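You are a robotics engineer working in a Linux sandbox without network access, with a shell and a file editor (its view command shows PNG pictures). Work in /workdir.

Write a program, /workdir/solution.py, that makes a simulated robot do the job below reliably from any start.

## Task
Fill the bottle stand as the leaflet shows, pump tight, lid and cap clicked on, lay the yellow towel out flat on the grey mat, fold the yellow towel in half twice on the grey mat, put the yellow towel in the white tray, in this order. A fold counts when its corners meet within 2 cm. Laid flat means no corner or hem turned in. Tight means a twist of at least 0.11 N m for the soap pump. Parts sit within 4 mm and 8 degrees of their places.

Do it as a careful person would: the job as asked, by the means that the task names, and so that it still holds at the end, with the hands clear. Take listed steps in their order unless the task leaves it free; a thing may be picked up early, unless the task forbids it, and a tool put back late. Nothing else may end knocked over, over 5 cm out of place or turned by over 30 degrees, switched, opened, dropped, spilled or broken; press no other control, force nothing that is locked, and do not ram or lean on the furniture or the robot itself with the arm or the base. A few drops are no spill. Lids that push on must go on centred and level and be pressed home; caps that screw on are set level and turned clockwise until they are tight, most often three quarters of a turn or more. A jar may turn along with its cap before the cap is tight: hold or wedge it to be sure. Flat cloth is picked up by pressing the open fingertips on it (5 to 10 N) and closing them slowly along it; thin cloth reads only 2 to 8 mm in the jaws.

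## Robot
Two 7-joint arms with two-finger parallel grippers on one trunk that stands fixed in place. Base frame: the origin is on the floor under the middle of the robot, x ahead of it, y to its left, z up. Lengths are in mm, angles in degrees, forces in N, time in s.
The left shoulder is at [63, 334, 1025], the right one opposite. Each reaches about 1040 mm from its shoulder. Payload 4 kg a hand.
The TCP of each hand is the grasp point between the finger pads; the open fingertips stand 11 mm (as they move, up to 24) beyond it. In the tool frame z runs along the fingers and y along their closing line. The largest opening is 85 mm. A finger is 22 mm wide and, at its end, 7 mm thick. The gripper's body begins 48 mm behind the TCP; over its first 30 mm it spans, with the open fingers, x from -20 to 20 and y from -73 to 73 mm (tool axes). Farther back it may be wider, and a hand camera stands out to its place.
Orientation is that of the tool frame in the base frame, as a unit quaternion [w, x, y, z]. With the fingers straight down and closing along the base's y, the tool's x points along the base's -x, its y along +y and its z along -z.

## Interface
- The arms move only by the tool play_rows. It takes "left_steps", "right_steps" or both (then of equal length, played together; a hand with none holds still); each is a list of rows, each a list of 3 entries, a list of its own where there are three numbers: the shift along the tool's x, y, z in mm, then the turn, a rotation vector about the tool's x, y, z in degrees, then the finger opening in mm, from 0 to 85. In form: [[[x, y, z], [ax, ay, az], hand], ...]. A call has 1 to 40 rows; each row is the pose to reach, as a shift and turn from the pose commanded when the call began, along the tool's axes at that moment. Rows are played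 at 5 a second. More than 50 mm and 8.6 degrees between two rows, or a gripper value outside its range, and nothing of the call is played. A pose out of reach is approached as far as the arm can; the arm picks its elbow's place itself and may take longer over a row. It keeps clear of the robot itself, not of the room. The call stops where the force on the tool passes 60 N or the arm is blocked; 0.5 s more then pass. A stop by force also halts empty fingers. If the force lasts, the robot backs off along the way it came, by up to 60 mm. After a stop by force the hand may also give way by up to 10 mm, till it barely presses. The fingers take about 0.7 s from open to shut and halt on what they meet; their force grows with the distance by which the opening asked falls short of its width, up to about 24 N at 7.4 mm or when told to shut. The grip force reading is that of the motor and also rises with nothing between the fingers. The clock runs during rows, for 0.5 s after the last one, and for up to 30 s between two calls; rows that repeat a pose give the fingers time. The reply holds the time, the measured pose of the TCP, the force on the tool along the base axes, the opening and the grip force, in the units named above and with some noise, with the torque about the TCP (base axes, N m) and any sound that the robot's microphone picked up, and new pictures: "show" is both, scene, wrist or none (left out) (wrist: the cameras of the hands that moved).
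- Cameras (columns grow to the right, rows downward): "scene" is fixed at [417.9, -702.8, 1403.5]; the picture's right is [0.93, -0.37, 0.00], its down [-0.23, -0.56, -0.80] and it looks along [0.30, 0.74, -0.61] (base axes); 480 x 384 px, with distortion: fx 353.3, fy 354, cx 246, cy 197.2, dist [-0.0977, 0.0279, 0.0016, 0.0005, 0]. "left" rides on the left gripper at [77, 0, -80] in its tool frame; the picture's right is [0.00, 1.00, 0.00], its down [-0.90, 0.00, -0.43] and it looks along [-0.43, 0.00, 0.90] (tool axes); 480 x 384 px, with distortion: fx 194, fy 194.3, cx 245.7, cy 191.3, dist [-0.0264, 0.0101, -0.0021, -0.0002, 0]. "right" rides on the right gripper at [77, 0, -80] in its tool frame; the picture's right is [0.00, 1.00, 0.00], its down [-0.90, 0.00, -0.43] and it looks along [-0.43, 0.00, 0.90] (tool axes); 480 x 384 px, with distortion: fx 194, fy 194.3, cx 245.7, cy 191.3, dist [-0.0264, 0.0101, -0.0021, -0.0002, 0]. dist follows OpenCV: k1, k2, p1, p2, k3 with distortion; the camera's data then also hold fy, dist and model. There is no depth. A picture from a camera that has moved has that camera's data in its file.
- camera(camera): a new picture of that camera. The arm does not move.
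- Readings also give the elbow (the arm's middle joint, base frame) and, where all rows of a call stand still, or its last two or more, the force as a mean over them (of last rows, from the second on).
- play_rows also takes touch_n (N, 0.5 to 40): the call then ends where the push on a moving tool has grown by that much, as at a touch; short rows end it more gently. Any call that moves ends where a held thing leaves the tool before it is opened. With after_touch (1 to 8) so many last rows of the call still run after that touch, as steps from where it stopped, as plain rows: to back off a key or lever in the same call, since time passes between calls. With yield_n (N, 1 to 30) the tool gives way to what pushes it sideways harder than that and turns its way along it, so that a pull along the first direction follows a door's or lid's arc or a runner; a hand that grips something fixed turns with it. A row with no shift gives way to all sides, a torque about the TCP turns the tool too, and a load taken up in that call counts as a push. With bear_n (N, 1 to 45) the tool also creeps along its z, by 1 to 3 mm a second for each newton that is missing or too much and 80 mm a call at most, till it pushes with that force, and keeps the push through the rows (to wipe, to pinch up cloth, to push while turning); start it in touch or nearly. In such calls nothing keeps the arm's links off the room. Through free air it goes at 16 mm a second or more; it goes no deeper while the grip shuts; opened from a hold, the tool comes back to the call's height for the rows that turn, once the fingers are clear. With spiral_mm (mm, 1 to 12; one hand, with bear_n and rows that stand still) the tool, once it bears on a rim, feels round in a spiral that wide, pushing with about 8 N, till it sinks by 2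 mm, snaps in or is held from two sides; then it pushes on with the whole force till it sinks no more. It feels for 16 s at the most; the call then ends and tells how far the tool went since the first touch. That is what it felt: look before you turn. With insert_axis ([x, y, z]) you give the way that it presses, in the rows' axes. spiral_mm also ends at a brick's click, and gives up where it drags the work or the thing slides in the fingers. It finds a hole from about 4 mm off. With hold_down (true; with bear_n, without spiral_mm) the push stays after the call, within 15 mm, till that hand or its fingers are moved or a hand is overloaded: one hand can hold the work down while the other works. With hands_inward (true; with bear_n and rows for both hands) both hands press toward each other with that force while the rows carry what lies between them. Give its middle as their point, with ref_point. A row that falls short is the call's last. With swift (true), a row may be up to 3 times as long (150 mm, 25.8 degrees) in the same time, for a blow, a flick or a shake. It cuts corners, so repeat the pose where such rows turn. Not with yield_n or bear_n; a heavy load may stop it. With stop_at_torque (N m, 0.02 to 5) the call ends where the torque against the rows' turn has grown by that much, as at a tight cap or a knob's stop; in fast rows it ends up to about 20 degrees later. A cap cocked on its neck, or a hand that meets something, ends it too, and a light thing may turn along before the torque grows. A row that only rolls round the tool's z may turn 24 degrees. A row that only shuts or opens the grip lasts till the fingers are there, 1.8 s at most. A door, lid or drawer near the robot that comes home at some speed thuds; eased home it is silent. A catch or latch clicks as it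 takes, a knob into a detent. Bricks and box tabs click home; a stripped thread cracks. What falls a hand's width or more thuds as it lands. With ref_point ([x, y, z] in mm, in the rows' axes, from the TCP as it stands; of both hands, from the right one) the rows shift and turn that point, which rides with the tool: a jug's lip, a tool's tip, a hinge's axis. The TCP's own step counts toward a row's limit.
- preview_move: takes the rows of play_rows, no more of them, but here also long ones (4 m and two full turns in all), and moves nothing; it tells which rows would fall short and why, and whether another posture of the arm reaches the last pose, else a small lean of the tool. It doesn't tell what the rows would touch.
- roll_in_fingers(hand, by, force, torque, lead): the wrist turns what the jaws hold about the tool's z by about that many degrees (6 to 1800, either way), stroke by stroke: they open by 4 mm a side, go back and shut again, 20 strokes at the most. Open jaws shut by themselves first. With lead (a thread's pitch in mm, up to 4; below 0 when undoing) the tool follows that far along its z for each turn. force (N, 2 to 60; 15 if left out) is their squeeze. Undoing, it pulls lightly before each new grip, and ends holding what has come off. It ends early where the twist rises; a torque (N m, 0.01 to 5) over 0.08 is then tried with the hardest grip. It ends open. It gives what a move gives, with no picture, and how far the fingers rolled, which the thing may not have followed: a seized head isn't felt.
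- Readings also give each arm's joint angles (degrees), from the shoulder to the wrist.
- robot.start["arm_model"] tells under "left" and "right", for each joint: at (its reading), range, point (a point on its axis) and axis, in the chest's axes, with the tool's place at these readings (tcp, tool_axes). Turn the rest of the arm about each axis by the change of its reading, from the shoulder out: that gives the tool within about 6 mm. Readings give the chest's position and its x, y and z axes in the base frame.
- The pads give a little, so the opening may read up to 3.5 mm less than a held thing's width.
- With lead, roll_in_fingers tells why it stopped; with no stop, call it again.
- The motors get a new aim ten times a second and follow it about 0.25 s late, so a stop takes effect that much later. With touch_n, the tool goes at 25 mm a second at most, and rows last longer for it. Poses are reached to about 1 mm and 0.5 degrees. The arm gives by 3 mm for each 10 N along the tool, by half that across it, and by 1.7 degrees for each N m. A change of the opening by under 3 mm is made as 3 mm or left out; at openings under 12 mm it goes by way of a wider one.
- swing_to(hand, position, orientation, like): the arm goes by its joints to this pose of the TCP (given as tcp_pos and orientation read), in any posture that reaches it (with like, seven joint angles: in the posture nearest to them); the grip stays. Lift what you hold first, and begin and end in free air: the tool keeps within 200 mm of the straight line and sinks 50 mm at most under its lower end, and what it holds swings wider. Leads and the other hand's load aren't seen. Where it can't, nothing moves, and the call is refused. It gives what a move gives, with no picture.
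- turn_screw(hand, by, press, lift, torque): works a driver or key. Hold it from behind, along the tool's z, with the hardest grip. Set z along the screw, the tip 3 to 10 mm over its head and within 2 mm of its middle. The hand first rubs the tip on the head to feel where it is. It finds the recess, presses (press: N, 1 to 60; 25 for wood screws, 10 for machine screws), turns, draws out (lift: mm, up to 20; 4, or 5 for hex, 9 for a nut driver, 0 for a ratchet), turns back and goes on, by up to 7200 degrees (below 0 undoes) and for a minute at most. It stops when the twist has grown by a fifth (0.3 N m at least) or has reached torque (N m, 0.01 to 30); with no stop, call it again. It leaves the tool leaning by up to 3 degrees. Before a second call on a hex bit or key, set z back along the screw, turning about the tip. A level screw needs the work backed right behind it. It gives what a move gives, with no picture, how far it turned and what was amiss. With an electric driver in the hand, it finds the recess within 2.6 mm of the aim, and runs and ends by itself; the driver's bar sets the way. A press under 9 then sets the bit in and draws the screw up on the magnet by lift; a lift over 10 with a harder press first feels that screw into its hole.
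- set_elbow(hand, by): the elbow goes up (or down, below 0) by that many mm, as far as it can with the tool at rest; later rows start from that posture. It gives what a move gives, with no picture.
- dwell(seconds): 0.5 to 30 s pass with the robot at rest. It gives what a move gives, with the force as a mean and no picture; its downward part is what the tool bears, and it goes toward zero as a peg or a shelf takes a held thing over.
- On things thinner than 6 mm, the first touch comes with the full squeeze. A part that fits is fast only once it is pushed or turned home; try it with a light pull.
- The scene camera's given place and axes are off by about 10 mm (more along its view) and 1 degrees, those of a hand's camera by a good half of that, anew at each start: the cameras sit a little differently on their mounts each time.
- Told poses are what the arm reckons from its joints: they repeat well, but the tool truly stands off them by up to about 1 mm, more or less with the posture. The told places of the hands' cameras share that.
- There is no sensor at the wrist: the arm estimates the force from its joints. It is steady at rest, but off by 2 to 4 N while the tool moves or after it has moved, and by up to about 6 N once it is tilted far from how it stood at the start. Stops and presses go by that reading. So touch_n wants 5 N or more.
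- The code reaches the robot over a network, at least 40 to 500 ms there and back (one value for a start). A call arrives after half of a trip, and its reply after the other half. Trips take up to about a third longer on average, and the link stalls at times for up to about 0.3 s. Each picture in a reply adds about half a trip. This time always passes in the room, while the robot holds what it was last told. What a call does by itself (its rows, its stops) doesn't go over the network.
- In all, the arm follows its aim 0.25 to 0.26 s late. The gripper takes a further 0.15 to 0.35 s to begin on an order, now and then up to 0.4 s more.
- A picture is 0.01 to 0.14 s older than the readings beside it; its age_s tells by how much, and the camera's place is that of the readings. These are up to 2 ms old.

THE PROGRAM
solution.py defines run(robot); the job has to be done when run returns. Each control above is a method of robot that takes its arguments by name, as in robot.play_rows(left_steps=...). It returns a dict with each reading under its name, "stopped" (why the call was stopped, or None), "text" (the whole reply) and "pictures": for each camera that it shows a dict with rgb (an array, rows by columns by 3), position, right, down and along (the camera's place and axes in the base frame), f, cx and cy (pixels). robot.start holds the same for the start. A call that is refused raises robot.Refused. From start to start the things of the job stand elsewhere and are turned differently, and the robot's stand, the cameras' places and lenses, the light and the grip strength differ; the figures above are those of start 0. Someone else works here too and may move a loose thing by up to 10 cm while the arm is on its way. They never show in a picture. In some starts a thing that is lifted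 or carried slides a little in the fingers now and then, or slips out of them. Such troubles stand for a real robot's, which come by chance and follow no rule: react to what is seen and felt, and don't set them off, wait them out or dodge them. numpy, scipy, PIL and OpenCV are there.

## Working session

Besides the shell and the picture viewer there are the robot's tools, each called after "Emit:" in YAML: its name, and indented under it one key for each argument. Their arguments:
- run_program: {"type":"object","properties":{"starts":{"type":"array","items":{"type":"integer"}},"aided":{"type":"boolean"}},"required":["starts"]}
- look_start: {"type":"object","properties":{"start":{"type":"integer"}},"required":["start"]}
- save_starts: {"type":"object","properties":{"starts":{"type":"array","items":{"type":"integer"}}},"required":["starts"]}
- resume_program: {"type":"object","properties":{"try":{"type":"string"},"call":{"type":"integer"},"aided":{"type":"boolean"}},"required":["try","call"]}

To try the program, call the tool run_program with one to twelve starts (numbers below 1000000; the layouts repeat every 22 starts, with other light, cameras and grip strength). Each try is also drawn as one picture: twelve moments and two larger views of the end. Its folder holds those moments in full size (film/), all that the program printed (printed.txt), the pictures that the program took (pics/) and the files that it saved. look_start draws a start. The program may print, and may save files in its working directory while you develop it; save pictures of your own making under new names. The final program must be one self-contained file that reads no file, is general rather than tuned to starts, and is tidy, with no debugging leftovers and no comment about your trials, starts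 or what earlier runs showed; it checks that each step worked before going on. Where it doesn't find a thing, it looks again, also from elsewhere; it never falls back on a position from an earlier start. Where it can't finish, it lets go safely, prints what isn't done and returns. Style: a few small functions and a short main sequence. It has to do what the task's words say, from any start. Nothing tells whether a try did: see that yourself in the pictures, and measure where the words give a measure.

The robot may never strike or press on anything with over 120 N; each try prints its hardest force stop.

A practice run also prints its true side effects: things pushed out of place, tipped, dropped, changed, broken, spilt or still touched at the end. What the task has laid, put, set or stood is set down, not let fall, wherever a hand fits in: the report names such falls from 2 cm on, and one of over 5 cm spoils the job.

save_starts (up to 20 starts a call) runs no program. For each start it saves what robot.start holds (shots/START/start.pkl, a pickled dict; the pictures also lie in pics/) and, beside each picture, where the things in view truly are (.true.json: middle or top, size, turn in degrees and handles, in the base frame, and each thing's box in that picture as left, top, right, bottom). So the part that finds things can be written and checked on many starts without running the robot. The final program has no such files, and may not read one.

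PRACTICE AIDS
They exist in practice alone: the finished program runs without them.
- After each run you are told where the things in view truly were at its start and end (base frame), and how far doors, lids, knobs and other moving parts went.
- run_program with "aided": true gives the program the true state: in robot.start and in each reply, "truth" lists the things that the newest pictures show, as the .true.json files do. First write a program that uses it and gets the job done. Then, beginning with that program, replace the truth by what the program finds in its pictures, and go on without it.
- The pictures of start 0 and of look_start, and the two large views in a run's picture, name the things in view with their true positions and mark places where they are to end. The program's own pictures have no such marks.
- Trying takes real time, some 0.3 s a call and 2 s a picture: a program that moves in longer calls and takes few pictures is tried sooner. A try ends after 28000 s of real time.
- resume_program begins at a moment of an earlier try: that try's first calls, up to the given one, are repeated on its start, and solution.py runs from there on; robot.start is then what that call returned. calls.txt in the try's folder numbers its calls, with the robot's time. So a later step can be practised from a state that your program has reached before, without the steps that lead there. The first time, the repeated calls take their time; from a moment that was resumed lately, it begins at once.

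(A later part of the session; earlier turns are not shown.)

```bash
cd /workdir; cat dev/m_geometry.py dev/m_motion.py
```

```text
from collections import namedtuple
from contextlib import suppress
from functools import lru_cache, partial
from itertools import product, repeat
from operator import itemgetter

import cv2
import numpy as np
from scipy import ndimage, stats
from scipy.optimize import least_squares
from scipy.spatial import ConvexHull
from scipy.spatial.distance import cdist
from scipy.spatial.transform import Rotation

UP = np.array([0.0, 0.0, 1.0])


class Trouble(Exception):
    """A step did not work."""


class OutOfReach(Trouble):
    """An arm fell short of a pose."""


# ---------------------------------------------------------------- geometry

def norm(v):
    return np.linalg.norm(v, axis=-1)


def unit(v):
    v = np.asarray(v, float)
    return v / np.maximum(norm(v), 1e-9)[..., None]


def cross(a, b):
    return np.array([a[1] * b[2] - a[2] * b[1], a[2] * b[0] - a[0] * b[2], a[0] * b[1] - a[1] * b[0]])


def wrap(angle, period=360.0):
    return (angle + period / 2) % period - period / 2


def angle_between(a, b):
    return np.degrees(np.arctan2(norm(cross(a, b)), a @ b))


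def heading(v):
    return np.degrees(np.arctan2(v[1], v[0]))


def toward(azimuth):
    return np.array([np.cos(np.radians(azimuth)), np.sin(np.radians(azimuth)), 0.0])


def at_height(p, z):
    return np.array([p[0], p[1], z], float)


def level(v):
    """The direction of a vector seen from above."""
    return unit(at_height(v, 0))


def turn(vector):
    """Rotation matrix of a rotation vector in degrees."""
    return cv2.Rodrigues(np.radians(np.asarray(vector, float)))[0]


def turn_of(R):
    return np.degrees(Rotation.from_matrix(R).as_rotvec())


def swing_between(a, b):
    """The smallest rotation that takes one direction to another."""
    return turn(unit(cross(a, b)) * angle_between(a, b))


def lean(azimuth, tilt):
    """The rotation that swings fingers from straight down toward the azimuth."""
    return turn(-tilt * toward(azimuth + 90))


def aim(azimuth, tilt=0.0):
    """Tool axes: camera side toward the azimuth, fingers leaning that way from straight down."""
    return lean(azimuth, tilt) @ turn(azimuth * UP) @ np.diag([1.0, -1.0, -1.0])


def blend(first, second, share):
    return first @ turn(turn_of(first.T @ second) * share)


def chain(corners, count):
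    """Points spread along each leg of a broken line."""
    corners = np.asarray(corners, float)
    return np.concatenate([np.linspace(a, b, count) for a, b in zip(corners[:-1], corners[1:])])


def block(xs, ys, zs):
    """The corners of a box."""
    return np.array(list(product(xs, ys, zs)), float)


def drum(*rings, step=15):
    """Points on rings about the z axis, each given as radius and height."""
    return np.array([radius * toward(a) + z * UP for radius, z in rings for a in range(0, 360, step)])


class Solid:
    """A convex body and the test for its colour."""

    def __init__(self, points, colour=None):
        self.points, self.colour = points, colour
        faces = np.unique(ConvexHull(points).equations.round(3), axis=0)
        self.normals, self.offsets = faces[:, :3], faces[:, 3]

    def gap(self, points):
        return (points @ self.normals.T + self.offsets).max(-1)

    def meets(self, eye, points, margin):
        """Which of the lines from the eye to the points pass through it."""
        rate = (points - eye) @ self.normals.T
        share = (margin - self.normals @ eye - self.offsets) / np.where(abs(rate) > 1e-9, rate, 1e-9)
        return np.where(rate < 0, share, 0).max(-1) < np.where(rate >= 0, share, 1).min(-1, initial=1)


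class Body:
    """Solids with a place and axes. Things stand along their z and face their x."""

    def __init__(self, solids, p=None, R=np.eye(3)):
        self.solids, self.p, self.R = solids, p, R

    def at(self, x, y, z=0.0):
        return self.place(np.stack(np.broadcast_arrays(x, y, z), -1))

    def place(self, points):
        return self.p + points @ self.R.T

    def local(self, points):
        return (points - self.p) @ self.R

    def moved(self, p, R):
        return Body(self.solids, p, R)

    def points(self):
        return self.place(np.concatenate([solid.points for solid in self.solids]))

    def gap(self, points):
        return min(solid.gap(self.local(points)).min() for solid in self.solids)

    def hides(self, eye, points, margin=2.0):
        return np.any([solid.meets(self.local(eye), self.local(points), margin) for solid in self.solids], 0)

    def grid(self, reach, pitch):
        """Points of a square map: rows run along x, columns along y."""
        ticks = np.arange(-reach, reach + pitch / 2, pitch)
        return self.at(ticks[:, None], ticks[None, :])


def frame(origin, azimuth):
    """Level axes at a point."""
    return Body([], np.array(origin, float), turn(azimuth * UP))


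# ---------------------------------------------------------------- arms

UPPER_ARM, FOREARM, WRIST = 420.8, 314.4, 309.5


def tip_length(opening):
    """How far the fingertips stand beyond the TCP."""
    return np.sqrt(57.15 ** 2 - (opening / 2 - 5.5) ** 2) - 32.6


@lru_cache(None)
def finger_shape(opening):
    """Points on the outside of one finger and of its knuckle, in tool axes."""
    y, tip, shut = opening / 2, tip_length(opening), 1 - opening / 85
    finger = chain([(11, y, tip - 40), (11, y, tip), (11, y + 7, tip), (11, y + 13, tip - 40)], 5)
    knuckle = chain([(19, 0, -48), (19, 12, -48), (19, y + 2, tip - 44), (11, y + 13, tip - 37), (14, y + 33, tip - 48),
                     (14, 73 - 8 * shut, 24 * shut - 87), (20, 38, -95)], 4)
    return [np.concatenate([part * (x, 1, 1) for x in (-1, 0, 1)]) for part in (finger, knuckle)]


@lru_cache(None)
def hand_shape(opening):
    """Points on the outside of the gripper and its camera, in tool axes."""
    parts = [part * (1, side, 1) for part in finger_shape(opening) for side in (-1, 1)]
    for spans in (((-55, -30), (-18, 18), (-115, -78)), ((60, 97), (-20, 20), (-115, -80)), ((35, 80), (-45, 45), (-160, -130))):
        parts.append(block(*(np.linspace(*span, 4) for span in spans)))
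    return np.concatenate([*parts, drum((38, -78), (42, -120), (46, -170), (46, -220), step=30)])


@lru_cache(None)
def finger_solids(opening):
    return [Solid(part * (1, side, 1)) for part in finger_shape(opening) for side in (-1, 1)]


def hand_points(p, R, opening):
    return p + hand_shape(round(opening)) @ R.T


def insist(stop):
    """Makes trouble of a move that stopped."""
    if stop:
        raise (OutOfReach if stop == "out of reach" else Trouble)(f"a move stopped: {stop}")


class Hand:
    """One arm: where its tool is, what it reads and what it can reach."""

    def __init__(self, rig, name):
        self.rig, self.name = rig, name
        start = rig.reply
        model = start["arm_model"][name]
        self.shoulder = start["chest position"] + np.array(model["point"][1]) @ start["chest axes"]
        self.base_sign = np.sign(model["axis"][0][2])
        self.roll_sign = np.sign(np.dot(model["axis"][6], model["tool_axes"][2]))
        self.opening = min(85.0, self.read("width"))
        self.p, self.R = self.pose()
        picture = start["pictures"][name]
        self.camera = (picture["position"] - self.p) @ self.R
        self.camera_axes = self.R.T @ np.array([picture[axis] for axis in ("right", "down", "along")]).T
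        self.mount, self.gain = np.zeros(6), np.ones(3)
        outward = 15 * np.sign(self.shoulder[1])
        self.rest = self.shoulder + 400 * toward(outward) + 10 * UP, aim(outward, 10)

    def read(self, what):
        return np.array(self.rig.reply[f"{self.name}_{what}"], float)[()]

    def pose(self):
        return self.read("tcp_pos"), Rotation.from_quat(np.roll(self.read("orientation"), -1)).as_matrix()

    def bearing(self, point):
        return heading(point - self.shoulder)

    def posture(self, p, R):
        """Stretch, wrist bend, roll of the last joint, roll of forearm plus tool, and the elbow at its highest."""
        wrist = p - WRIST * R[:, 2]
        stretch = norm(wrist - self.shoulder)
        line = (wrist - self.shoulder) / stretch
        along = min(UPPER_ARM, (stretch ** 2 + UPPER_ARM ** 2 - FOREARM ** 2) / (2 * stretch))
        side = unit([-line[1], line[0], 0])
        elbow = self.shoulder + along * line + np.sqrt(UPPER_ARM ** 2 - along ** 2) * unit(UP - line[2] * line)
        fore = unit(wrist - elbow)
        hinge = cross(fore, R[:, 2])
        hinge = hinge * np.sign(hinge @ side) + 0.15 * side
        carried = swing_between(fore, R[:, 2]) @ side
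        last, whole = (np.degrees(np.arctan2(-v @ R[:, 0], -v @ R[:, 1])) for v in (hinge, carried))
        return stretch, angle_between(fore, R[:, 2]), last, whole, elbow

    def ease(self, p, R, least_bend=0.0):
        """Room to the nearest limit of the arm: 1 is comfortable, under 0 out of reach."""
        stretch, bend, last, whole, _ = self.posture(p, R)
        return min((731 - stretch) / 40, (stretch - 300) / 40, (114 - bend) / 15, 1 + (bend - least_bend) / 20,
                   (170 - max(abs(last), abs(whole))) / 30, 1.0)

    def twisted(self):
        joints = self.read("joint angles")
        return joints[5] < 5 or abs(joints[4]) > 110

    def within_reach(self, p, R):
        """The axes, leant away from the shoulder as far as a stretched arm needs."""
        for tilt in range(0, 60, 2):
            leant = lean(self.bearing(p), tilt) @ R
            if norm(p - WRIST * leant[:, 2] - self.shoulder) < 724:
                break
        return leant

    def spine(self, p, R):
        """Points along the middle of the arm."""
        return chain([self.shoulder, self.posture(p, R)[4], p - WRIST * R[:, 2], p - 150 * R[:, 2]], 8)

    def line(self, start, end):
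        """The straight way between two poses, rolling the way round that the last joint allows, and its turn."""
        (p0, R0), (p1, R1) = start[:2], end[:2]
        tip = turn_of(swing_between(R0[:, 2], R1[:, 2]))
        roll = turn_of((turn(tip) @ R0).T @ R1)[2]

        def at(share):
            return p0 + (p1 - p0) * share, turn(tip * share) @ R0 @ turn(roll * share * UP)

        if abs(roll) + norm(tip) > 20:
            rolls = [self.posture(*at(share))[3] for share in np.linspace(0, 1, 9)]
            roll -= 360 * np.round(np.unwrap(rolls, period=360)[-1] / 360)
        return at, np.hypot(roll, norm(tip))


class Rig:
    """The robot, with its newest readings and moves in the base frame."""

    def __init__(self, robot):
        self.robot, self.reply, self.snaps = robot, robot.start, 0
        self.hands = self.left, self.right = Hand(self, "left"), Hand(self, "right")

    def other(self, hand):
        return self.right if hand is self.left else self.left

    def nearest(self, point):
        return min(self.hands, key=lambda hand: norm(hand.shoulder - point))

    def play(self, tracks, **options):
        """Plays {hand: [(place, axes, opening), ...]}; tells why it stopped, or None."""
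        for first in range(0, max(1, len(next(iter(tracks.values()))) - 1), 39):
            rows = {h.name + "_steps": [[((p - h.p) @ h.R).tolist(), turn_of(h.R.T @ R).tolist(), float(g)]
                                        for p, R, g in track[first:first + 40]] for h, track in tracks.items()}
            try:
                self.reply = self.robot.play_rows(**rows, **options)
            except self.robot.Refused as refusal:
                raise Trouble(f"a move was refused: {refusal}") from refusal
            self.snaps += "snap" in self.reply["text"]
            stop = self.reply["stopped"] or ("out of reach" if "short by" in self.reply["text"] else None)
            for hand, track in tracks.items():
                hand.p, hand.R, hand.opening = *hand.pose(), track[first:first + 40][-1][2]
            if stop:
                return stop
        return None

    def tracks(self, ways, step, swing):
        """Rows through {hand: [(place, axes, opening), ...]}; None keeps a value."""
        tracks = {hand: [(hand.p, hand.R, hand.opening)] for hand in ways}
        for goals in zip(*ways.values()):
            legs, count = {}, 1
            for hand, goal in zip(ways, goals):
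                last = tracks[hand][-1]
                goal = [old if new is None else new for new, old in zip(goal, last)]
                at, turned = hand.line(last, goal)
                legs[hand] = at, goal[2]
                count = max(count, int(np.ceil(max(norm(goal[0] - last[0]) / step, turned / swing))))
            for hand, (at, opening) in legs.items():
                tracks[hand] += [(*at(k / count), opening) for k in range(1, count + 1)]
        return {hand: track[1:] for hand, track in tracks.items()}

    def follow(self, ways, step=40.0, swing=7.0, **options):
        """Moves through way points; any stop is trouble."""
        insist(self.play(self.tracks(ways, step, swing), **options))

    def go(self, hand, p=None, R=None, opening=None, **options):
        self.follow({hand: [(p, R, opening)]}, **options)

    def travel(self, goals, height):
        """Takes {hand: (place, axes, opening)} there through free air at a safe height, and lets the arms settle."""
        ways = {}
        for hand, (p, R, opening) in goals.items():
            rise, over = at_height(hand.p, max(hand.p[2], height)), at_height(p, max(p[2], height))
            ways[hand] = [(rise, hand.R, None), (over, R, opening), (p, R, None), (p, R, None)]
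        tracks = {hand: [(p, hand.within_reach(p, R), g) for p, R, g in track[:-2]] + track[-2:]
                  for hand, track in self.tracks(ways, 75.0, 15.0).items()}
        insist(self.play(tracks, swift=True))

    def fly(self, hand, p, R, opening, height):
        """Takes an empty hand to a pose through free air; by its joints where the straight way would twist the arm."""
        at = hand.line((at_height(hand.p, max(hand.p[2], height)), hand.R), (at_height(p, max(p[2], height)), R))[0]
        if not hand.twisted() and all(hand.ease(q, hand.within_reach(q, axes), 30) > 0 for q, axes in map(at, np.linspace(0.1, 0.9, 9))):
            with suppress(OutOfReach):
                return self.travel({hand: (p, R, opening)}, height)
        rise, over = (at_height(q, max(q[2], height + 60)) for q in (hand.p, p))
        with suppress(OutOfReach):
            self.go(hand, rise, hand.within_reach(rise, hand.R), opening)
        self.swing(hand, over, hand.within_reach(over, R))
        self.travel({hand: (p, R, opening)}, p[2])

    def feel(self, hand, p, force=6.0):
        """Goes toward a place till the tool touches something; tells how far short it stopped."""
        stop = self.play(self.tracks({hand: [(p, None, None)]}, 5.0, 7.0), touch_n=force)
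        if stop and "as much as was asked" not in stop:
            insist(stop)
        return norm(hand.p - p)

    def press(self, hand, force, rows=4):
        """Bears straight down."""
        self.play({hand: [(hand.p, hand.R, hand.opening)] * rows}, bear_n=force, insert_axis=(-UP @ hand.R).tolist())

    def swing(self, hand, p, R):
        """Goes to a pose by the joints, ending with the elbow up; by way of its rest where there is no other."""
        _, bend, last, _, elbow = hand.posture(p, R)
        upper, wrist = elbow - hand.shoulder, p - WRIST * R[:, 2]
        like = [hand.base_sign * heading(upper), angle_between(upper, UP), 0, angle_between(upper, wrist - elbow),
                0, bend, hand.roll_sign * last]
        goal = dict(position=np.asarray(p, float).tolist(), orientation=np.roll(Rotation.from_matrix(R).as_quat(), 1).tolist())
        for attempt in range(4):
            with suppress(self.robot.Refused):
                self.reply = self.robot.swing_to(hand=hand.name, **goal, **({"like": np.array(like).tolist()} if attempt < 3 else {}))
                hand.p, hand.R = hand.pose()
                return
            with suppress(OutOfReach):
                self.go(hand, hand.rest[0] + 50 * attempt * UP, hand.rest[1])
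        raise OutOfReach("the arm finds no way")
```

```bash
cd /workdir; sed -n 1,260p dev/m_stand.py
```

```text
# ---------------------------------------------------------------- the bottle stand

STANDING = [3, 3, 0.01, 0.01, 0.01, 5]
LOOSE = [3, 3, 3, 4, 4, 4]
SPARE, RUN_IN = 16.0, 36.0
STROKE, SLIP, NOZZLE_PLAY, THREAD, PITCH = 70, 30, 42, 720, 3.0
HOPS = [0 * UP] + [radius * toward(a + 15 * radius) for radius in (2, 4) for a in range(0, 360, 60)]
Seat = namedtuple("Seat", "base offset entry slack turns")


def place_of(seat):
    return seat.base.place(np.array(seat.offset, float))


def make_things():
    """The stand, its parts and the pump's holder. Labels, slots and nozzle point along -x."""
    nozzle = block(np.linspace(-33.7, -5, 6), (-3.2, 3.2), (37.5, 43))
    return (Thing("bottle stand", [(block((-35.8, 35.8), (-101, 101), (0, 26)), WOOD)], sides=2),
            Thing("soap bottle", [(block((-25.8, 25.8), (-25.8, 25.8), (0, 88.5)), PINK), (drum((11.8, 88.5), (11.8, 103)), PINK)],
                  [(68, 14, 52)], label=(76, 44, 68), sides=4),
            Thing("freshener jar", [(drum((26.7, 0), (26.7, 45.5)), GREEN), (drum((21.2, 45.5), (21.2, 54.3)), GREEN)],
                  [(36, 9, 53)], label=(86, 24, 40)),
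            Thing("gargle bottle", [(drum((20.6, 0), (20.6, 59.5), (11, 68.5)), DARK), (drum((13.7, 76), (13.7, 87.3)), WHITE)],
                  [(50, 12, 41)], label=(120, 29, 51)),
            Thing("dosing cap", [(drum((16.6, 0), (16.5, 24)), BLUE)], [(14, 8, 34)]),
            Thing("vented lid", [(drum((26.2, 0), (26.6, 18)), WHITE)], [(11, 7, 53)]),
            Thing("soap pump", [(drum((15.5, 0), (15.5, 18)), WHITE), (drum((11, 34), (11, 44)), WHITE), (nozzle, WHITE),
                                (drum((4.5, 18), (4.5, 34), step=45), WHITE),
                                (drum(*((2.5, z) for z in np.linspace(-77, 0, 8)), step=45), WHITE)],
                  [(12, 6, 31), (-22, 6, 5), (-42, 6, 5)], sides=1),
            Thing("pump holder", [(drum((29, 0), (29, 8)), STEEL), (drum((11, 8), (11, 102)), STEEL)]))


def turn_to_label(bottle, views, others):
    """Turns a bottle's model about its axis till its label lies where the views show it."""
    span, low, high = bottle.label
    side, azimuths = bottle.solids[0], np.arange(0, 360, 2)
    outward = np.array([toward(a) for a in azimuths])
    reach = outward @ side.normals.T / np.where(abs(side.normals[:, 2]) < 0.1, -side.offsets, np.inf)
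    normals = side.normals[reach.argmax(1)] @ bottle.R.T
    points = bottle.place(outward / reach.max(1)[:, None] + np.linspace(low, high, 7)[:, None, None] * UP)
    votes = weights = 0.0
    for view in views:
        weight = (np.clip((unit(view.position - points) * normals).sum(-1) - 0.12, 0, 1) ** 2 * view.shows(points, others)).mean(0)
        seen = view.colours(points)
        paper = (PAPER(seen) & ~side.colour(seen)).mean(0) > 0.4
        votes, weights = votes + weight * np.where(paper, 1, -1), weights + weight
    turns = np.arange(0, 360, 90 if bottle.sides else 2) + 0.0
    covered = abs(wrap(azimuths - 180 - turns[:, None])) < span / 2
    bottle.R = bottle.R @ turn(turns[(covered @ (votes / (weights + 0.01))).argmax()] * UP)


def turn_to_slots(lid, views):
    """Turns the lid's model till its slots lie on the dark stripes."""
    along, across = np.meshgrid(np.linspace(-12, 12, 9), np.arange(-10.5, 11, 3.5))
    stripes = np.stack([along, across, np.full_like(along, 18)], -1)
    turns = [lid.R @ turn(azimuth * UP) for azimuth in range(0, 180, 2)]
    lid.R = max(turns, key=lambda R: sum(view.colours(lid.p + stripes @ R.T).mean((1, 2)) @ [3, -4, 3, -4, 3, -4, 3] for view in views))


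def turn_to_nozzle(pump, views):
    """Turns the upright pump's model till its nozzle lies where the views show it."""
    out, aside = np.meshgrid(np.linspace(18, 31, 6), (-8, -1.5, 1.5, 8))
    lines = np.stack([-out, aside, np.full_like(out, 41)], -1)
    turns = [pump.R @ turn(azimuth * UP) for azimuth in range(0, 360, 3)]
    pump.R = max(turns, key=lambda R: sum(WHITE(view.colours(pump.p + lines @ R.T)).mean(1) @ [-2, 3, 3, -2] for view in views))
    fit(pump, views, [1, 1, 1, 0.01, 0.01, 5], reaches=(4, 2, 2))


def grasps(part):
    """Ways to hold a part as it rests: place and axes of the tool in the part's axes, width, and which grip it is."""
    if part.upright():
        ways = [aim(azimuth, tilt) for azimuth in range(0, 360, 90 if part.sides == 4 else 15) for tilt in (0, 10, 20, 32, -10, -20, -32)]
    else:
        azimuth = wrap(heading(part.R[2]))
        azimuth -= wrap(azimuth, 90) if part.sides == 4 else 0
        ways = [aim(azimuth + 90 + 90 * side, side * tilt) for side in (1, -1) for tilt in (0, 15, 30, 45, 52, 60, 68, 80, 90, 100, 115, 130)]
    own = part.moved(np.zeros(3), np.eye(3)).points()
    for (number, (height, depth, width)), R in product(enumerate(part.grips[:1] if part.upright() else part.grips), ways):
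        p = height * UP - (tip_length(width) - depth) * R[:, 2]
        if Body(finger_solids(width + 6), p, R).gap(own) > 1:
            yield p, R, width, number


def leaflet(foot, R):
    """The room that the leaflet takes as it leans back from its foot."""
    return Body([Solid(np.r_[block((0, 310), (-230, 230), [-5]), block((142, 310), (-230, 230), [260])])], foot, R)


def gap_between(first, second):
    return min(first.gap(second.points()), second.gap(first.points()))


def find_stand(stand, hand, mat, views, others=()):
    """Finds the stand in the views, or else in new ones from round the mat."""
    table, views = mat.p[2] - MAT_THICKNESS, list(views)
    for side in (90, 60, -90, 0, None):
        if find(stand, views, frame(mat.p, 0).grid(640, 5.0), stand.rests(table), others, STANDING) > 0.25:
            return face_away(stand, 180)
        if side is not None:
            target = mat.place(320 * toward(side))
            views += [look(hand, target, hand.bearing(target) + azimuth, 140, 340, table + HEADROOM + 10) for azimuth in (-30, 30)]
    raise Trouble("the bottle stand is not to be seen")


class Bench:
    """The bottle stand, the things about it and the hand that works there."""

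    def __init__(self, rig, mat, views):
        self.rig, self.mat, self.hold, self.done = rig, mat, None, set()
        self.things = self.stand, self.soap, self.jar, self.gargle, self.cap, self.lid, self.pump, self.holder = make_things()
        find_stand(self.stand, rig.nearest(mat.p), mat, views)
        self.hand = rig.nearest(self.stand.p)
        self.table = mat.p[2] - MAT_THICKNESS
        self.seats = {self.jar: Seat(self.stand, (0, -2.5, 6), 20, 8, [0]),
                      self.gargle: Seat(self.stand, (0, -69, 6), 20, 8, [0]),
                      self.soap: Seat(self.stand, (0, 65, 6), 20, 8, [0]),
                      self.pump: Seat(self.soap, (0, 0, 94.5), 86, 14, [0]),
                      self.lid: Seat(self.jar, (0, 0, 47), 8, 2.5, [0, 180]),
                      self.cap: Seat(self.gargle, (0, 0, 68), 20, 4, range(0, 360, 15))}
        self.rack = Seat(self.holder, (0, 0, 88), 92, 40, range(-150, 181, 30))

    def seat_of(self, part):
        return place_of(self.seats[part])

    def others(self, *left_out):
        return [thing for thing in self.things if thing.p is not None and thing not in left_out]

    def obstacles(self, *left_out):
        """The other things, and the leaflet that leans back behind the stand."""
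        return self.others(*left_out) + [leaflet(self.stand.at(88, 0), self.stand.R)]

    def look(self, target, azimuth, aside, above):
        return look(self.hand, target, self.hand.bearing(target) + azimuth, aside, above, self.table + HEADROOM + 10)

    # Seeing

    def confirm(self, thing, views):
        """Fits a thing near where it was; tells whether it is there."""
        p, R = thing.p, thing.R
        seen = fit(thing, views, STANDING if thing.R[2, 2] > 0.9999 and thing is not self.pump else LOOSE, self.others(thing))[0]
        log('CONFIRM', thing.name, f'{seen:.2f}', thing.p - p, turn_of(thing.R @ R.T))
        if seen < 0.3 or norm(thing.p - p) > 12:
            thing.p, thing.R = p, R
            return False
        return True

    def check_unmoved(self, thing, view):
        """Makes sure that a view does not gainsay where a thing is thought to be; tells where it shows it."""
        twin, others = thing.moved(thing.p, thing.R), self.others(thing)
        if sum(len(outline(twin, solid, view, others)[0]) for solid in twin.solids) < 30:
            return thing
        seen = fit(twin, [view], STANDING, others)[0]
        log('UNMOVED', thing.name, f'{seen:.2f}', twin.p - thing.p)
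        if seen < 0.25 or norm(twin.p - thing.p) > 6.5:
            raise Trouble(f"the {thing.name} has moved")
        return twin if seen > 0.6 and norm(twin.p - thing.p) < 3.5 else thing

    def search(self, thing, views, least):
        """Finds a thing anew by at least that share of its outline: standing or lying on the table or, after a fall, on the stand."""
        grid = frame(self.stand.at(-110, 0), 0).grid(400, 4.0)
        choices = [(self.table, 0, STANDING)]
        if thing in self.seats:
            seat, top = self.seat_of(thing)[2] if self.seats[thing].base.p is not None else self.table, self.table + 26
            choices += [(self.table + 5, 90, LOOSE), (seat, 0, LOOSE), (top, 0, LOOSE), (seat, 22, LOOSE), (top, 90, LOOSE)]
        if thing is self.pump:
            choices[:2] = choices[1], (self.table + 10, 0, [3, 3, 3, 1, 1, 8])
        best, others = (least, None, thing.R), self.obstacles(thing, thing is self.pump and self.holder)
        for floor, tilt, spread in choices:
            seen = find(thing, views, grid, thing.rests(floor, tilt), others, spread)
            best = max(best, (seen, thing.p, thing.R), key=lambda found: found[0])
            if seen > 0.5:
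                break
        seen, thing.p, thing.R = best
        if thing.p is not None and thing.p[2] < self.table + 1 and abs(self.mat.local(thing.p)[:2]).max() < MAT_SIZE / 2:
            thing.p = at_height(thing.p, self.mat.p[2])
        log('SEARCH', thing.name, f'{seen:.2f}', thing.p, thing.R[:, 0] * 100, thing.R[:, 2] * 100)

    def survey(self):
        """Finds all things, looking from more places while one is missing."""
        views, middle = [], self.stand.at(-110, 40)
        for least, places in ((0.5, [(0, 0, 0, 70, 370), (0, 0, 60, 180, 290), (0, 0, -60, 180, 290)]),
                              (0.28, [(0, 160, 0, 40, 300), (0, -160, 0, 40, 300), (80, 0, 0, 20, 300)])):
            views += [self.look(middle + self.stand.R @ (ahead, left, 0), *way) for ahead, left, *way in places]
            before = self.stand.moved(self.stand.p, self.stand.R)
            if not self.confirm(self.stand, views):
                find_stand(self.stand, self.hand, self.mat, views, self.others(self.stand))
            for thing in self.things[1:]:
                if thing in self.done:
                    thing.p, thing.R = self.stand.place(before.local(thing.p)), self.stand.R @ before.R.T @ thing.R
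                elif thing is self.holder and self.pump.p is not None and self.pump.upright() and self.pump.p[2] < self.table + 95:
                    thing.p = at_height(self.pump.p, self.table)
                elif thing.p is None or not self.confirm(thing, views):
                    self.search(thing, views, least)
            if len(self.others()) == len(self.things):
                return

    def inspect(self, thing):
        """Takes a close look at a thing from three sides and finds its front; near its seat, sees to its base too."""
        for _ in range(3):
            if thing.p is not None:
                views = [self.look(thing.points().mean(0), side, 150, 200) for side in (-100, 0, 100)]
                near = thing in self.seats and norm(thing.p - self.seat_of(thing)) < 15
                if self.confirm(thing, views):
                    if near:
                        self.confirm(self.seats[thing].base, views)
                    if thing.label:
                        turn_to_label(thing, views, self.others(thing))
                    elif thing is self.lid:
                        turn_to_slots(thing, views)
                    elif thing is self.pump and thing.upright():
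                        turn_to_nozzle(thing, views)
                    report(self.rig.robot, self, 'inspect', [thing])
                    return
            self.survey()
        raise Trouble(f"the {thing.name} is not to be seen")

    def sits(self, part):
        """Whether a part is on its seat, level and the right way round."""
        facing = heading(part.R[:, 0]) - heading(self.stand.R[:, 0])
        return (norm(part.p - self.seat_of(part)) < 7 and angle_between(part.R[:, 2], UP) < 8
                and (part in (self.pump, self.cap) or min(abs(wrap(facing - a)) for a in self.seats[part].turns) < 4.5))

    # Planning

    def rate(self, p, R, opening, rise, obstacles):
        """How well the hand gets to a pose from above: 1 is with ease, under 0 not at all."""
        ease = -1 if abs(R[2, 1]) > 0.15 else min(self.hand.ease(q, R, 25) for q in (p, p + rise * UP))
        if ease <= 0:
            return -1.0
        points = hand_points(p, R, opening)
        column = np.concatenate([points - back * R[:, 2] + up * UP for back, up in ((0, 0), (18, 0), (RUN_IN, 0), (RUN_IN, 25), (RUN_IN, 55))])
        column = column[column[:, 2] < max(points[:, 2].min() + 1, self.table + HEADROOM)]
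        gap = min(body.gap(column) for body in obstacles)
        return min(0.8, 2 * ease, (gap - 1) / 7, (points[:, 2].min() - self.table - 1) / 1.5) - 0.002 * angle_between(R[:, 2], -UP)

    def rates(self, part, holds, p, R, rise):
        obstacles = [body for body in self.obstacles(part) if body.gap(p) < 200] + [part.moved(p, R)]
        return np.array([self.rate(p + R @ place, R @ axes, width + SPARE, rise, obstacles) for place, axes, width, _ in holds])

    def stopovers(self, part, R):
        """Poses on the mat, clear of other things and at a handy distance, for a part that has these axes."""
        places = self.mat.grid(88, 22).reshape(-1, 3)
        near = [min(other.gap(place + 20 * UP) for other in self.others(part)) for place in places]
        place = places[np.argmin(abs(norm((places - self.hand.shoulder)[:, :2]) - 600) + 5 * np.maximum(0, 150 - np.array(near))
                                 + 0.3 * norm(places - self.stand.p))]
        for azimuth in range(0, 360, 30):
            axes = turn(azimuth * UP) @ (R if part is self.pump else np.eye(3))
            shape = part.moved(np.zeros(3), axes).points()
            yield place - at_height(shape.mean(0), shape[:, 2].min()), axes

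    def plan(self, part):
        """A grasp that takes a part to its seat, or else to a handier pose in the holder or on the mat: grasp, place, axes, seat."""
        holds, own = list(grasps(part)), part.moved(np.zeros(3), np.eye(3))
        goals = [(seat, self.stand.R @ turn(a * UP), (seat is self.rack) * (0.2 + abs(a) / 2000))
                 for seat in [self.seats[part]] + [self.rack] * (part is self.pump and self.holder.p is not None) for a in seat.turns]
        now = self.rates(part, holds, part.p, part.R, 30)
        usable = np.array([number == 0 and not (part is self.pump and own.hides(place + axes @ self.hand.camera, np.array([-83 * UP]), 0.0)[0])
```

```bash
cd /workdir; sed -n 260,499p dev/m_stand.py; cat dev/m_main.py dev/x24.py dev/xt.py dev/devlog.py
```

```text
        usable = np.array([number == 0 and not (part is self.pump and own.hides(place + axes @ self.hand.camera, np.array([-83 * UP]), 0.0)[0])
                           for place, axes, _, number in holds])
        seated = np.array([np.where(usable, self.rates(part, holds, place_of(seat) + 5 * UP, R, seat.entry + 5), -1) for seat, R, _ in goals])
        detours = np.array([[detour] for *_, detour in goals])
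        direct = np.minimum(now, seated) - detours
        which, hold = np.unravel_index(direct.argmax(), direct.shape)
        seat, R, _ = goals[which]
        best = direct.max(), holds[hold], place_of(seat), R, seat
        if best[0] < 0.35 and not (part is self.pump and part.upright()):
            for place, R in self.stopovers(part, part.R):
                there = self.rates(part, holds, place, R, 30)
                onward = (np.minimum(there, seated) - detours).max() if part.upright() or part is self.pump else 1.0
                score = min(np.minimum(now, there).max(), onward) - 0.2
                if score > best[0]:
                    best = score, holds[np.minimum(now, there).argmax()], place, R, None
        log('PLAN', part.name, f'{best[0]:.2f} direct {direct.max():.2f} now {now.max():.2f} seat {seated[0].max():.2f}', best[4] and best[4].base.name, best[1][3],
            'pick', part.R @ best[1][1][:, 0] * 100, part.R @ best[1][1][:, 2] * 100, 'put', best[3] @ best[1][1][:, 0] * 100, best[3] @ best[1][1][:, 2] * 100)
        if best[0] < -0.15:
            raise Trouble(f"there is no way to take hold of the {part.name}")
        return best[1:]

    # Handling

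    def follow_hand(self, part):
        part.p, part.R = self.hand.p + self.hand.R @ self.hold[0], self.hand.R @ self.hold[1]

    def tool_for(self, p, R):
        """The pose of the tool that has the held part at this one."""
        axes = R @ self.hold[1].T
        return p - axes @ self.hold[0], axes

    def pick(self, part, grasp):
        hand, rig, (place, axes, width, _) = self.hand, self.rig, grasp
        p, R = part.place(place), part.R @ axes
        start = p - RUN_IN * R[:, 2]
        over = start + max(0, part.points()[:, 2].max() + 12 - hand_points(start, R, width + SPARE)[:, 2].min()) * UP
        rig.fly(hand, over, hand.within_reach(over, R), 85, self.table + HEADROOM + 30)
        self.check_unmoved(part, photograph(hand))
        rig.follow({hand: [(q, hand.within_reach(q, R), width + SPARE) for q in (over, over, start, start)]}, step=15)
        rig.go(hand, start, R)
        if rig.feel(hand, p, 8.0) > 3:
            raise Trouble(f"the fingers met something at the {part.name}")
        rig.go(hand, opening=0)
        log('GRIP', part.name, hand.read('width'), hand.read('grip_force'), hand.read('ft_force'), hand.pose()[0] - p)
        if abs(hand.read("width") - width + 0.5) > 3:
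            raise Trouble(f"the fingers missed the {part.name}")
        p, R = hand.p, hand.R
        middle = (part.at(0, 0, place[2]) - p) @ R
        self.hold = (part.p - p) @ R - (0, middle[1], 0), R.T @ part.R

    def carry(self, part, p, R):
        """Takes the held part to a pose, nowhere higher than it must go to clear the table and the other things."""
        hand, obstacles, goal = self.hand, self.obstacles(part), self.tool_for(p, R)

        def clear(place, axes):
            axes = hand.within_reach(place, axes)
            load, points = part.moved(place + axes @ self.hold[0], axes @ self.hold[1]), hand_points(place, axes, hand.read("width"))
            return (min(load.points()[:, 2].min() - 10, points[:, 2].min()) > self.table + 6
                    and all(min(body.gap(points), gap_between(body, load)) > 9 for body in obstacles if body.gap(place) < 200))

        at, turned = hand.line((hand.p, hand.R), goal)
        poses = [at(share) for share in np.linspace(0, 1, 2 + int(max(norm(goal[0] - hand.p) / 20, turned / 5)))]
        heights = [next((z for z in hand.p[2] + np.arange(6, 300, 8) if clear(at_height(q, z), axes)), hand.p[2] + 300) for q, axes in poses]
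        way = [(at_height(q, z), axes) for (q, axes), z in zip(poses, ndimage.maximum_filter1d(heights, 3))]
        self.rig.follow({hand: [(q, hand.within_reach(q, axes), None) for q, axes in way] + [(*goal, None)] * 2}, step=25)
        self.follow_hand(part)

    def let_go(self):
        hand, self.hold = self.hand, None
        self.rig.go(hand, opening=min(85, hand.read("width") + SPARE))
        clear = hand.p - RUN_IN * hand.R[:, 2]
        way = chain([hand.p, clear, at_height(clear, max(clear[2] + 20, self.table + HEADROOM + 30))], 4)
        self.rig.follow({hand: [(p, hand.within_reach(p, hand.R), None) for p in way]})

    def set_down(self, part, p, R):
        """Puts the held part on a free place."""
        self.carry(part, p + 18 * UP, R)
        self.rig.feel(self.hand, self.hand.p - 24 * UP)
        part.p, part.R = p, R
        self.let_go()

    def sight_slide(self, part):
        """Sees how far the part has slid in the fingers; gives the view."""
        self.follow_hand(part)
        view, twin = photograph(self.hand), part.moved(part.p, part.R)
        seen = fit(twin, [view], [0.01, 0.01, 6, 0.01, 0.01, 0.01], self.others(part), (14, 6, 3))[0]
        log('SLIDE', part.name, f'{seen:.2f}', twin.p - part.p); report(self.rig.robot, self, 'held', [part])
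        if seen > 0.15:
            part.p, self.hold = twin.p, ((twin.p - self.hand.p) @ self.hand.R, self.hold[1])
        return view

    def insert(self, part, seat, R):
        """Lowers the held part into or onto its base, hopping about where it meets the rim."""
        hand, rig, base = self.hand, self.rig, seat.base
        self.carry(part, place_of(seat) + (seat.entry + 14) * UP, R)
        base.p = self.check_unmoved(base, self.sight_slide(part)).p
        p, height = place_of(seat), seat.entry + 9
        for hop in HOPS:
            rig.follow({hand: [(at_height(hand.p, hand.p[2] + 3 * bool(hop.any())), None, None),
                               (*self.tool_for(p + hop + height * UP, R), None)]}, step=10)
            rig.go(hand, *self.tool_for(p + hop + (height - 1) * UP, R))
            rig.feel(hand, hand.p - (height + 8) * UP)
            self.follow_hand(part)
            log('INSERT', part.name, part.p - p, turn_of(part.R @ R.T), hand.read('ft_force'))
            if part.p[2] > p[2] + 2:
                rig.press(hand, 8)
                self.follow_hand(part)
                log('PRESS', part.name, part.p - p, hand.read('ft_force'))
            if part.p[2] > p[2] + seat.slack and not hop.any():
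                self.sight_slide(part)
            if part.p[2] < p[2] + seat.slack:
                part.p, part.R = at_height(part.p, p[2]), R
                return self.let_go()
            height = part.p[2] - p[2] + 9
        rig.go(hand, *self.tool_for(at_height(part.p, p[2] + seat.entry + 14), R), step=10)
        raise Trouble(f"the {part.name} does not go home")

    def park(self, part, rested):
        """Frees the hand after a mishap; a part that it still holds is put down as it rested before."""
        if self.hold:
            self.rig.play({self.hand: [(self.hand.p, self.hand.R, 0)] * 5})
        if not self.hold or self.hand.read("width") < 2:
            self.let_go()
        elif part is self.pump and rested[2, 2] > 0.9:
            self.insert(part, self.rack, rested)
        else:
            hold = [(-self.hold[0] @ self.hold[1], self.hold[1].T, self.hand.read("width"), 0)]
            self.set_down(part, *max(self.stopovers(part, rested), key=lambda pose: self.rates(part, hold, *pose, 30)[0]))

    def bring(self, part):
        """Takes a part to its seat, by way of the mat if need be, till it is seen to sit there."""
        self.inspect(self.seats[part].base)
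        for _ in range(9):
            self.inspect(part)
            if self.sits(part):
                return self.done.add(part)
            before = part.p, part.R
            grasp, p, R, seat = self.plan(part)
            try:
                self.pick(part, grasp)
                if seat:
                    self.insert(part, seat, R)
                else:
                    self.set_down(part, p, R)
            except Trouble as trouble:
                print(f"Trying again: {trouble}.")
                log('TROUBLE', trouble)
                part.p, part.R = before
                with suppress(Trouble):
                    self.park(part, before[1])
                part.p = None
                self.survey()
        raise Trouble(f"the {part.name} does not get to its place")

    def press_home(self, part, snaps):
        """Presses a lid or cap with the shut fingers, harder and harder till more than that many snaps have been heard."""
        hand, rig = self.hand, self.rig
        top = part.at(0, 0, part.local(part.points())[:, 2].max())
        poses = [(top - tip_length(0) * R[:, 2], R) for R in (aim(azimuth, tilt) for azimuth in range(0, 360, 15) for tilt in (0, 5, 10, 20))]
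        p, R = max(poses, key=lambda pose: self.rate(*pose, 0, 30, self.obstacles(part, self.seats[part].base)))
        rig.fly(hand, p + 20 * UP, hand.within_reach(p + 20 * UP, R), 0, self.table + HEADROOM + 30)
        rig.go(hand, p + 8 * UP, R)
        rig.feel(hand, p - 8 * UP)
        log('TOP', part.name, (hand.p + tip_length(0) * hand.R[:, 2])[2] - self.table - 6, hand.read('ft_force'), R[:, 2])
        for force in (16, 24, 32, 42):
            rig.press(hand, force, 6)
            log('TOP', force, rig.snaps - snaps, (hand.p + tip_length(0) * hand.R[:, 2])[2] - self.table - 6, hand.read('ft_force'))
            if rig.snaps > snaps:
                break
        rig.go(hand, hand.p + 45 * UP, step=10)
        self.let_go()

    def click(self, part):
        """Sets a lid or cap on and presses it till it is heard to snap."""
        snaps = self.rig.snaps
        for _ in range(3):
            self.bring(part)
            self.press_home(part, snaps)
            if self.rig.snaps > snaps:
                return
        raise Trouble("no click was heard")

    def stroke(self, by):
        """Turns the pump's collar by up to that many degrees, the fingers clear of the nozzle even if they slip; tells how far."""
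        hand, rig, pump = self.hand, self.rig, self.pump
        bearing, (height, depth, width) = hand.bearing(pump.p), pump.grips[0]

        def pose(azimuth, tilt):
            R = aim(bearing + azimuth, tilt)
            return self.soap.at(0, 0, 92 + height) - (tip_length(width) - depth) * R[:, 2], R

        tilt = max(range(0, 36, 3), key=lambda t: min(0.15, *(hand.ease(*pose(a, t)) for a in (-STROKE, 0, STROKE))))
        nozzle = heading(pump.R[:, 0]) - bearing
        first = min((a for a in range(-STROKE, STROKE + 1) if all(abs(wrap(nozzle - a + slip, 180)) < NOZZLE_PLAY for slip in (0, SLIP))),
                    key=lambda a: abs(a + by / 2))
        last, (p, R) = np.clip(first + by, -STROKE, STROKE), pose(first, tilt)
        if norm(hand.p - p) > 45:
            rig.fly(hand, p + 50 * UP, hand.within_reach(p + 50 * UP, R), 85, self.table + HEADROOM + 30)
            rig.follow({hand: [(q, hand.within_reach(q, R), None) for q in np.linspace(p + 40 * UP, p, 4)]})
        else:
            back = (pose(a, tilt) for a in np.linspace(wrap(heading(hand.R[:, 0]) - bearing), first, 8))
            rig.follow({hand: [(q + 6 * UP, axes, 85) for q, axes in back]})
        rig.go(hand, p, R)
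        rig.go(hand, opening=0)
        log('STROKE', by, tilt, first, 'nozzle', wrap(heading(pump.R[:, 0])), hand.read('width'), hand.read('ft_force'), hand.p - p)
        if abs(hand.read("width") - width) > 3:
            raise Trouble("the fingers missed the pump's collar")
        start, azimuths = hand.R, np.r_[first, first, np.linspace(first, last, 2 + int(abs(last - first) / 4.5)), last]
        stop = rig.play({hand: [(*pose(a, tilt), 0) for a in azimuths]}, bear_n=8, insert_axis=(-UP @ hand.R).tolist(), stop_at_torque=0.6)
        turned = turn_of(hand.R @ start.T)[2]
        log('TURNED', turned, bool(stop), hand.read('ft_force'), hand.read('torque').tolist(), hand.p - p)
        pump.R = turn(turned * UP) @ pump.R
        pump.p = pump.p + PITCH * turned / 360 * UP
        rig.go(hand, opening=85)
        log('OPENED', hand.read('torque').tolist())
        return turned

    def turn_pump(self, by):
        """Turns the pump stroke by stroke and looks at it; tells how far the fingers turned and how far it lags behind them."""
        turned = 0.0
        with suppress(Trouble):
            for _ in range(16):
                if abs(by - turned) > 2.5:
                    turned += self.stroke(by - turned)
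        self.let_go()
        reckoned = self.pump.R
        self.inspect(self.pump)
        log('LAG', turned, turn_of(self.pump.R @ reckoned.T)[2], self.pump.p - self.seat_of(self.pump))
        return turned, turn_of(self.pump.R @ reckoned.T)[2]

    def tighten(self):
        """Sets the pump on with its nozzle to the front, where the thread ends too, and screws it down till its collar slips in the grip."""
        self.bring(self.pump)
        left = THREAD + 0.75 * SLIP
        for _ in range(14):
            turned, lag = self.turn_pump(-max(left, SLIP))
            left += turned + lag
            if lag > 0.4 * SLIP and self.pump.p[2] < self.seat_of(self.pump)[2] - 4:
                return
        raise Trouble("the pump does not get tight")


# ---------------------------------------------------------------- the job

def get_ready(rig):
    """Finds the mat and calibrates the hands' cameras on it; gives the mat and the views taken."""
    for hand in rig.hands:
        rig.swing(hand, *hand.rest)
    mat, views = find_mat(rig), []
    for hand in reversed(rig.hands):
        if norm(hand.shoulder - mat.p) < 900:
            views += calibrate(hand, mat)
            rig.fly(hand, *hand.rest, 85, mat.p[2] + 190)
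    return mat, views


def clear_hands(rig):
    """Takes both hands, open, up and back to their rests."""
    for hand in rig.hands:
        with suppress(Trouble):
            if norm(hand.p - hand.rest[0]) > 20:
                rig.go(hand, opening=85)
                rig.fly(hand, *hand.rest, 85, TABLE_GUESS + 200)


def do_job(rig):
    """Does the steps in their order; gives those that are not done."""
    mat, views = get_ready(rig)
    bench, undone = Bench(rig, mat, views), []
    bench.survey()
    steps = [(f"the {part.name} is not in its place", partial(bench.bring, part)) for part in (bench.jar, bench.gargle, bench.soap)]
    steps += [("the soap pump is not tight", bench.tighten)]
    steps += [(f"the {part.name} is not clicked on", partial(bench.click, part)) for part in (bench.lid, bench.cap)]
    steps += [("the towel is not folded and in the tray", lambda: Laundry(rig, mat, bench.others()).do_towel())]
    for lack, step in steps:
        try:
            step()
        except Trouble as trouble:
            undone.append(f"{lack} ({trouble})")
            clear_hands(rig)
    return undone


def run(robot):
    rig = Rig(robot)
    try:
        undone = do_job(rig)
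    except Trouble as trouble:
        undone = [f"no step was begun ({trouble})"]
    clear_hands(rig)
    print("Not done: " + "; ".join(undone) + "." if undone else "The job is done.")

def job(robot, rig):
    D['until'] = 960
    _init = Laundry.__init__
    def init(self, *a):
        log('BOTTLES', rig.reply['time_s']); _init(self, *a)
    Laundry.__init__ = init
    log('UNDONE', do_job(rig), rig.reply['time_s']); clear_hands(rig)

def tc(robot): return np.array(robot.T['yellow towel']['own_corners'])
D = dict(until=1e9, passes=0)
def aided(f):
    return lambda W, *a: f(W, W.rig.robot, *a) if W.rig.robot.truth else None
spread = lambda c: round(float(norm(c[:, None, :2] - c[None, :, :2]).max()))
def local(origin, x, y):
    F = frame(at_height(origin, 744), heading(x)); s = np.sign(F.R[:, 1] @ y)
    return lambda p: (F.local(np.asarray(p)) * (1, s, 1)).round().astype(int)
@aided
def report_seen(W, robot, cloth):
    c = tc(robot); log('SEEN', robot.n, robot.T['yellow towel']['lies_open'], f'{cloth.area / 292 / 312:.2f}', c[:, :2].astype(int).tolist(),
                       [(round(float(k.score), 2), int(norm(c[:, :2] - k.p[:2]).min())) for k in cloth.corners[:5]])
    if W.rig.reply['time_s'] > D['until'] and (cloth.area > 0.62 * AREA or W.rig.reply['time_s'] > D['until'] + 150): raise TimeoutError
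@aided
def report_before(W, robot, ahead): D['c0'], D['ahead'] = tc(robot), np.round(ahead, 1).tolist()
@aided
def report_half(W, robot, want, seen, ahead, aside):
    c0, c1 = D['c0'], tc(robot)
    L = local(want[:2].mean(0), want[0] + want[1] - want[2] - want[3], want[1] - want[0])
    l0 = L(c0); fix = sorted(np.argsort(l0[:, 0])[2:], key=lambda k: l0[k, 1]); mov = sorted(np.argsort(l0[:, 0])[:2], key=lambda k: l0[k, 1])
    D['order'] = [fix[1], mov[1], mov[0], fix[0]]
    log('F1', json.dumps(dict(n=robot.n, t=W.rig.reply['time_s'], v=D['v'], before=L(c0[fix + mov]).tolist(), after=L(c1[fix + mov]).tolist(), aim=D['ahead'], got=np.round([ahead, aside]).T.tolist(),
                              quad=seen.round(1).tolist(), pics=D['looks'][-2:])))
    D['last'] = None
@aided
def report_quarter(W, robot, points):
    q, c = W.quarter, tc(robot)[D['order']]
    L = local(c[0], q[0] + q[1] - q[2] - q[3], q[0] - q[1]); there = abs(W.tray.local(q.mean(0))[:2]).max() < 100
    tag = 'T' if there else 'S' if points is None else 'Q'
    log('F' + tag, json.dumps(dict(n=robot.n, t=W.rig.reply['time_s'], v=D['v'], after=L(c).tolist(), before=D['last'], spread=spread(c), got=points and L(points)[:, :2].tolist(), seen=points and spread(np.array(points)),
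                                   quad=q.round(1).tolist(), pics=D['looks'][-1:] if points else [], top=robot.T['yellow towel']['top_z'], off=W.tray.local(np.array(robot.T['yellow towel']['centre']))[:2].round().tolist())))
    D['last'] = L(c).tolist()
@aided
def report_tray(W, robot):
    k = robot.T.get('white tray'); log('TRAY', robot.n, W.tray.p, heading(W.tray.R[:, 0]), k and (k.get('centre'), k.get('yaw')))
def report_pass(W): D['passes'] += 1
D['looks'] = []; D['v'] = '-'
_close = Laundry.close_view
def close_view(self, hand, point):
    view = _close(self, hand, point); D['looks'].append(self.rig.robot.n); return view
Laundry.close_view = close_view
def towel_only(robot, rig):
    mat, views = get_ready(rig); B = Bench(rig, mat, views)
    try: Laundry(rig, mat, [B.stand]).do_towel(); log('DONE', rig.reply['time_s'])
    except Trouble as e: log('FAILED', e)
    clear_hands(rig)
def run(robot):
    robot = Spy(robot); rig = robot.rig = Rig(robot)
    try: job(robot, rig)
    except TimeoutError: log('TIME')
    except Exception: log(traceback.format_exc())


# ---- development aids
import os, time, pickle, json, re, traceback
START = int(re.search(r'start(\d+)', os.getcwd()).group(1)) if re.search(r'start(\d+)', os.getcwd()) else -1
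_LOG = open('log.txt', 'a') if START >= 0 else None
np.set_printoptions(precision=1, suppress=True, linewidth=200)
def log(*a):
    print(*[round(float(x), 2) if isinstance(x, (float, np.floating)) else x for x in a], file=_LOG, flush=True)
class Spy:
    def __init__(s, robot):
        s._r = robot; s.start = robot.start; s.Refused = robot.Refused; s.n = 0; s.t0 = time.time(); s.last = robot.start; s.truth = robot.start.get('truth'); s.T = {}; s.rig = None
        s.note(s.truth)
    def note(s, truth):
        for t in truth or []: s.T.setdefault(t['name'], {}).update(t)
    def __getattr__(s, name):
        def call(**kw):
            try:
                r = getattr(s._r, name)(**kw)
            except s.Refused as e:
                log('REFUSED', name, e); raise
            s.n += 1
            if 'time_s' in r: s.last = r
            if r.get('truth') is not None: s.truth = r['truth']; s.note(s.truth)
            hs = [h for h in ('left', 'right') if h + '_steps' in kw or kw.get('hand') == h]
            o = {k: (v if not isinstance(v, list) else np.round(v, 2).tolist()) for k, v in kw.items() if not k.endswith('_steps')}
            msg = f"#{s.n} t={r.get('time_s')} rt={time.time()-s.t0:.0f} {name} {o}"
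            if 'time_s' in r:
                for h in hs:
                    msg += f" | {h[0]} n={len(kw.get(h+'_steps',[]))} p={r[h+'_tcp_pos']} w={r[h+'_width']} gf={r[h+'_grip_force']} F={r[h+'_ft_force']} Tz={r[h+'_torque'][2]} q={np.round(r[h+'_joint angles']).astype(int).tolist()}"
            extra = [l for l in r['text'].split('\n') if not re.match(r'(left_|right_|chest|time_s|taken|left joints allow|right joints allow)', l)]
            log(msg, *(['>>', *extra] if extra else []))
            for cam, pic in r['pictures'].items():
                os.makedirs('v', exist_ok=True)
                h = getattr(s.rig, cam, None)
                pickle.dump({'cam': cam, 'pic': pic, 'state': {k: v for k, v in s.last.items() if k not in ('pictures', 'arm_model', 'truth')}, 'truth': r.get('truth'),
                             'mount': h and h.mount, 'gain': h and h.gain}, open(f'v/{s.n:03d}_{cam}.pkl', 'wb'))
            return r
        return call
    def thing(s, name, key='centre'):
        return next((t for t in s.truth if t['name'] == name and key in t), None)
def report(robot, bench, tag, things=None):
    for t in things or bench.things:
        k = robot.T.get(t.name)
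        if k is None or t.p is None: log('TRUTH', tag, t.name, 'missing', t.p, k); continue
        q = t.local(t.points()); c = t.place((q.min(0) + q.max(0)) / 2)
        log('TRUTH', tag, t.name, 'err', c - k['centre'], 'yaw', wrap(heading(t.R[:, 0]) - k['yaw'] - 90), 'true', k['centre'], k['yaw'], k['tilt'])
```

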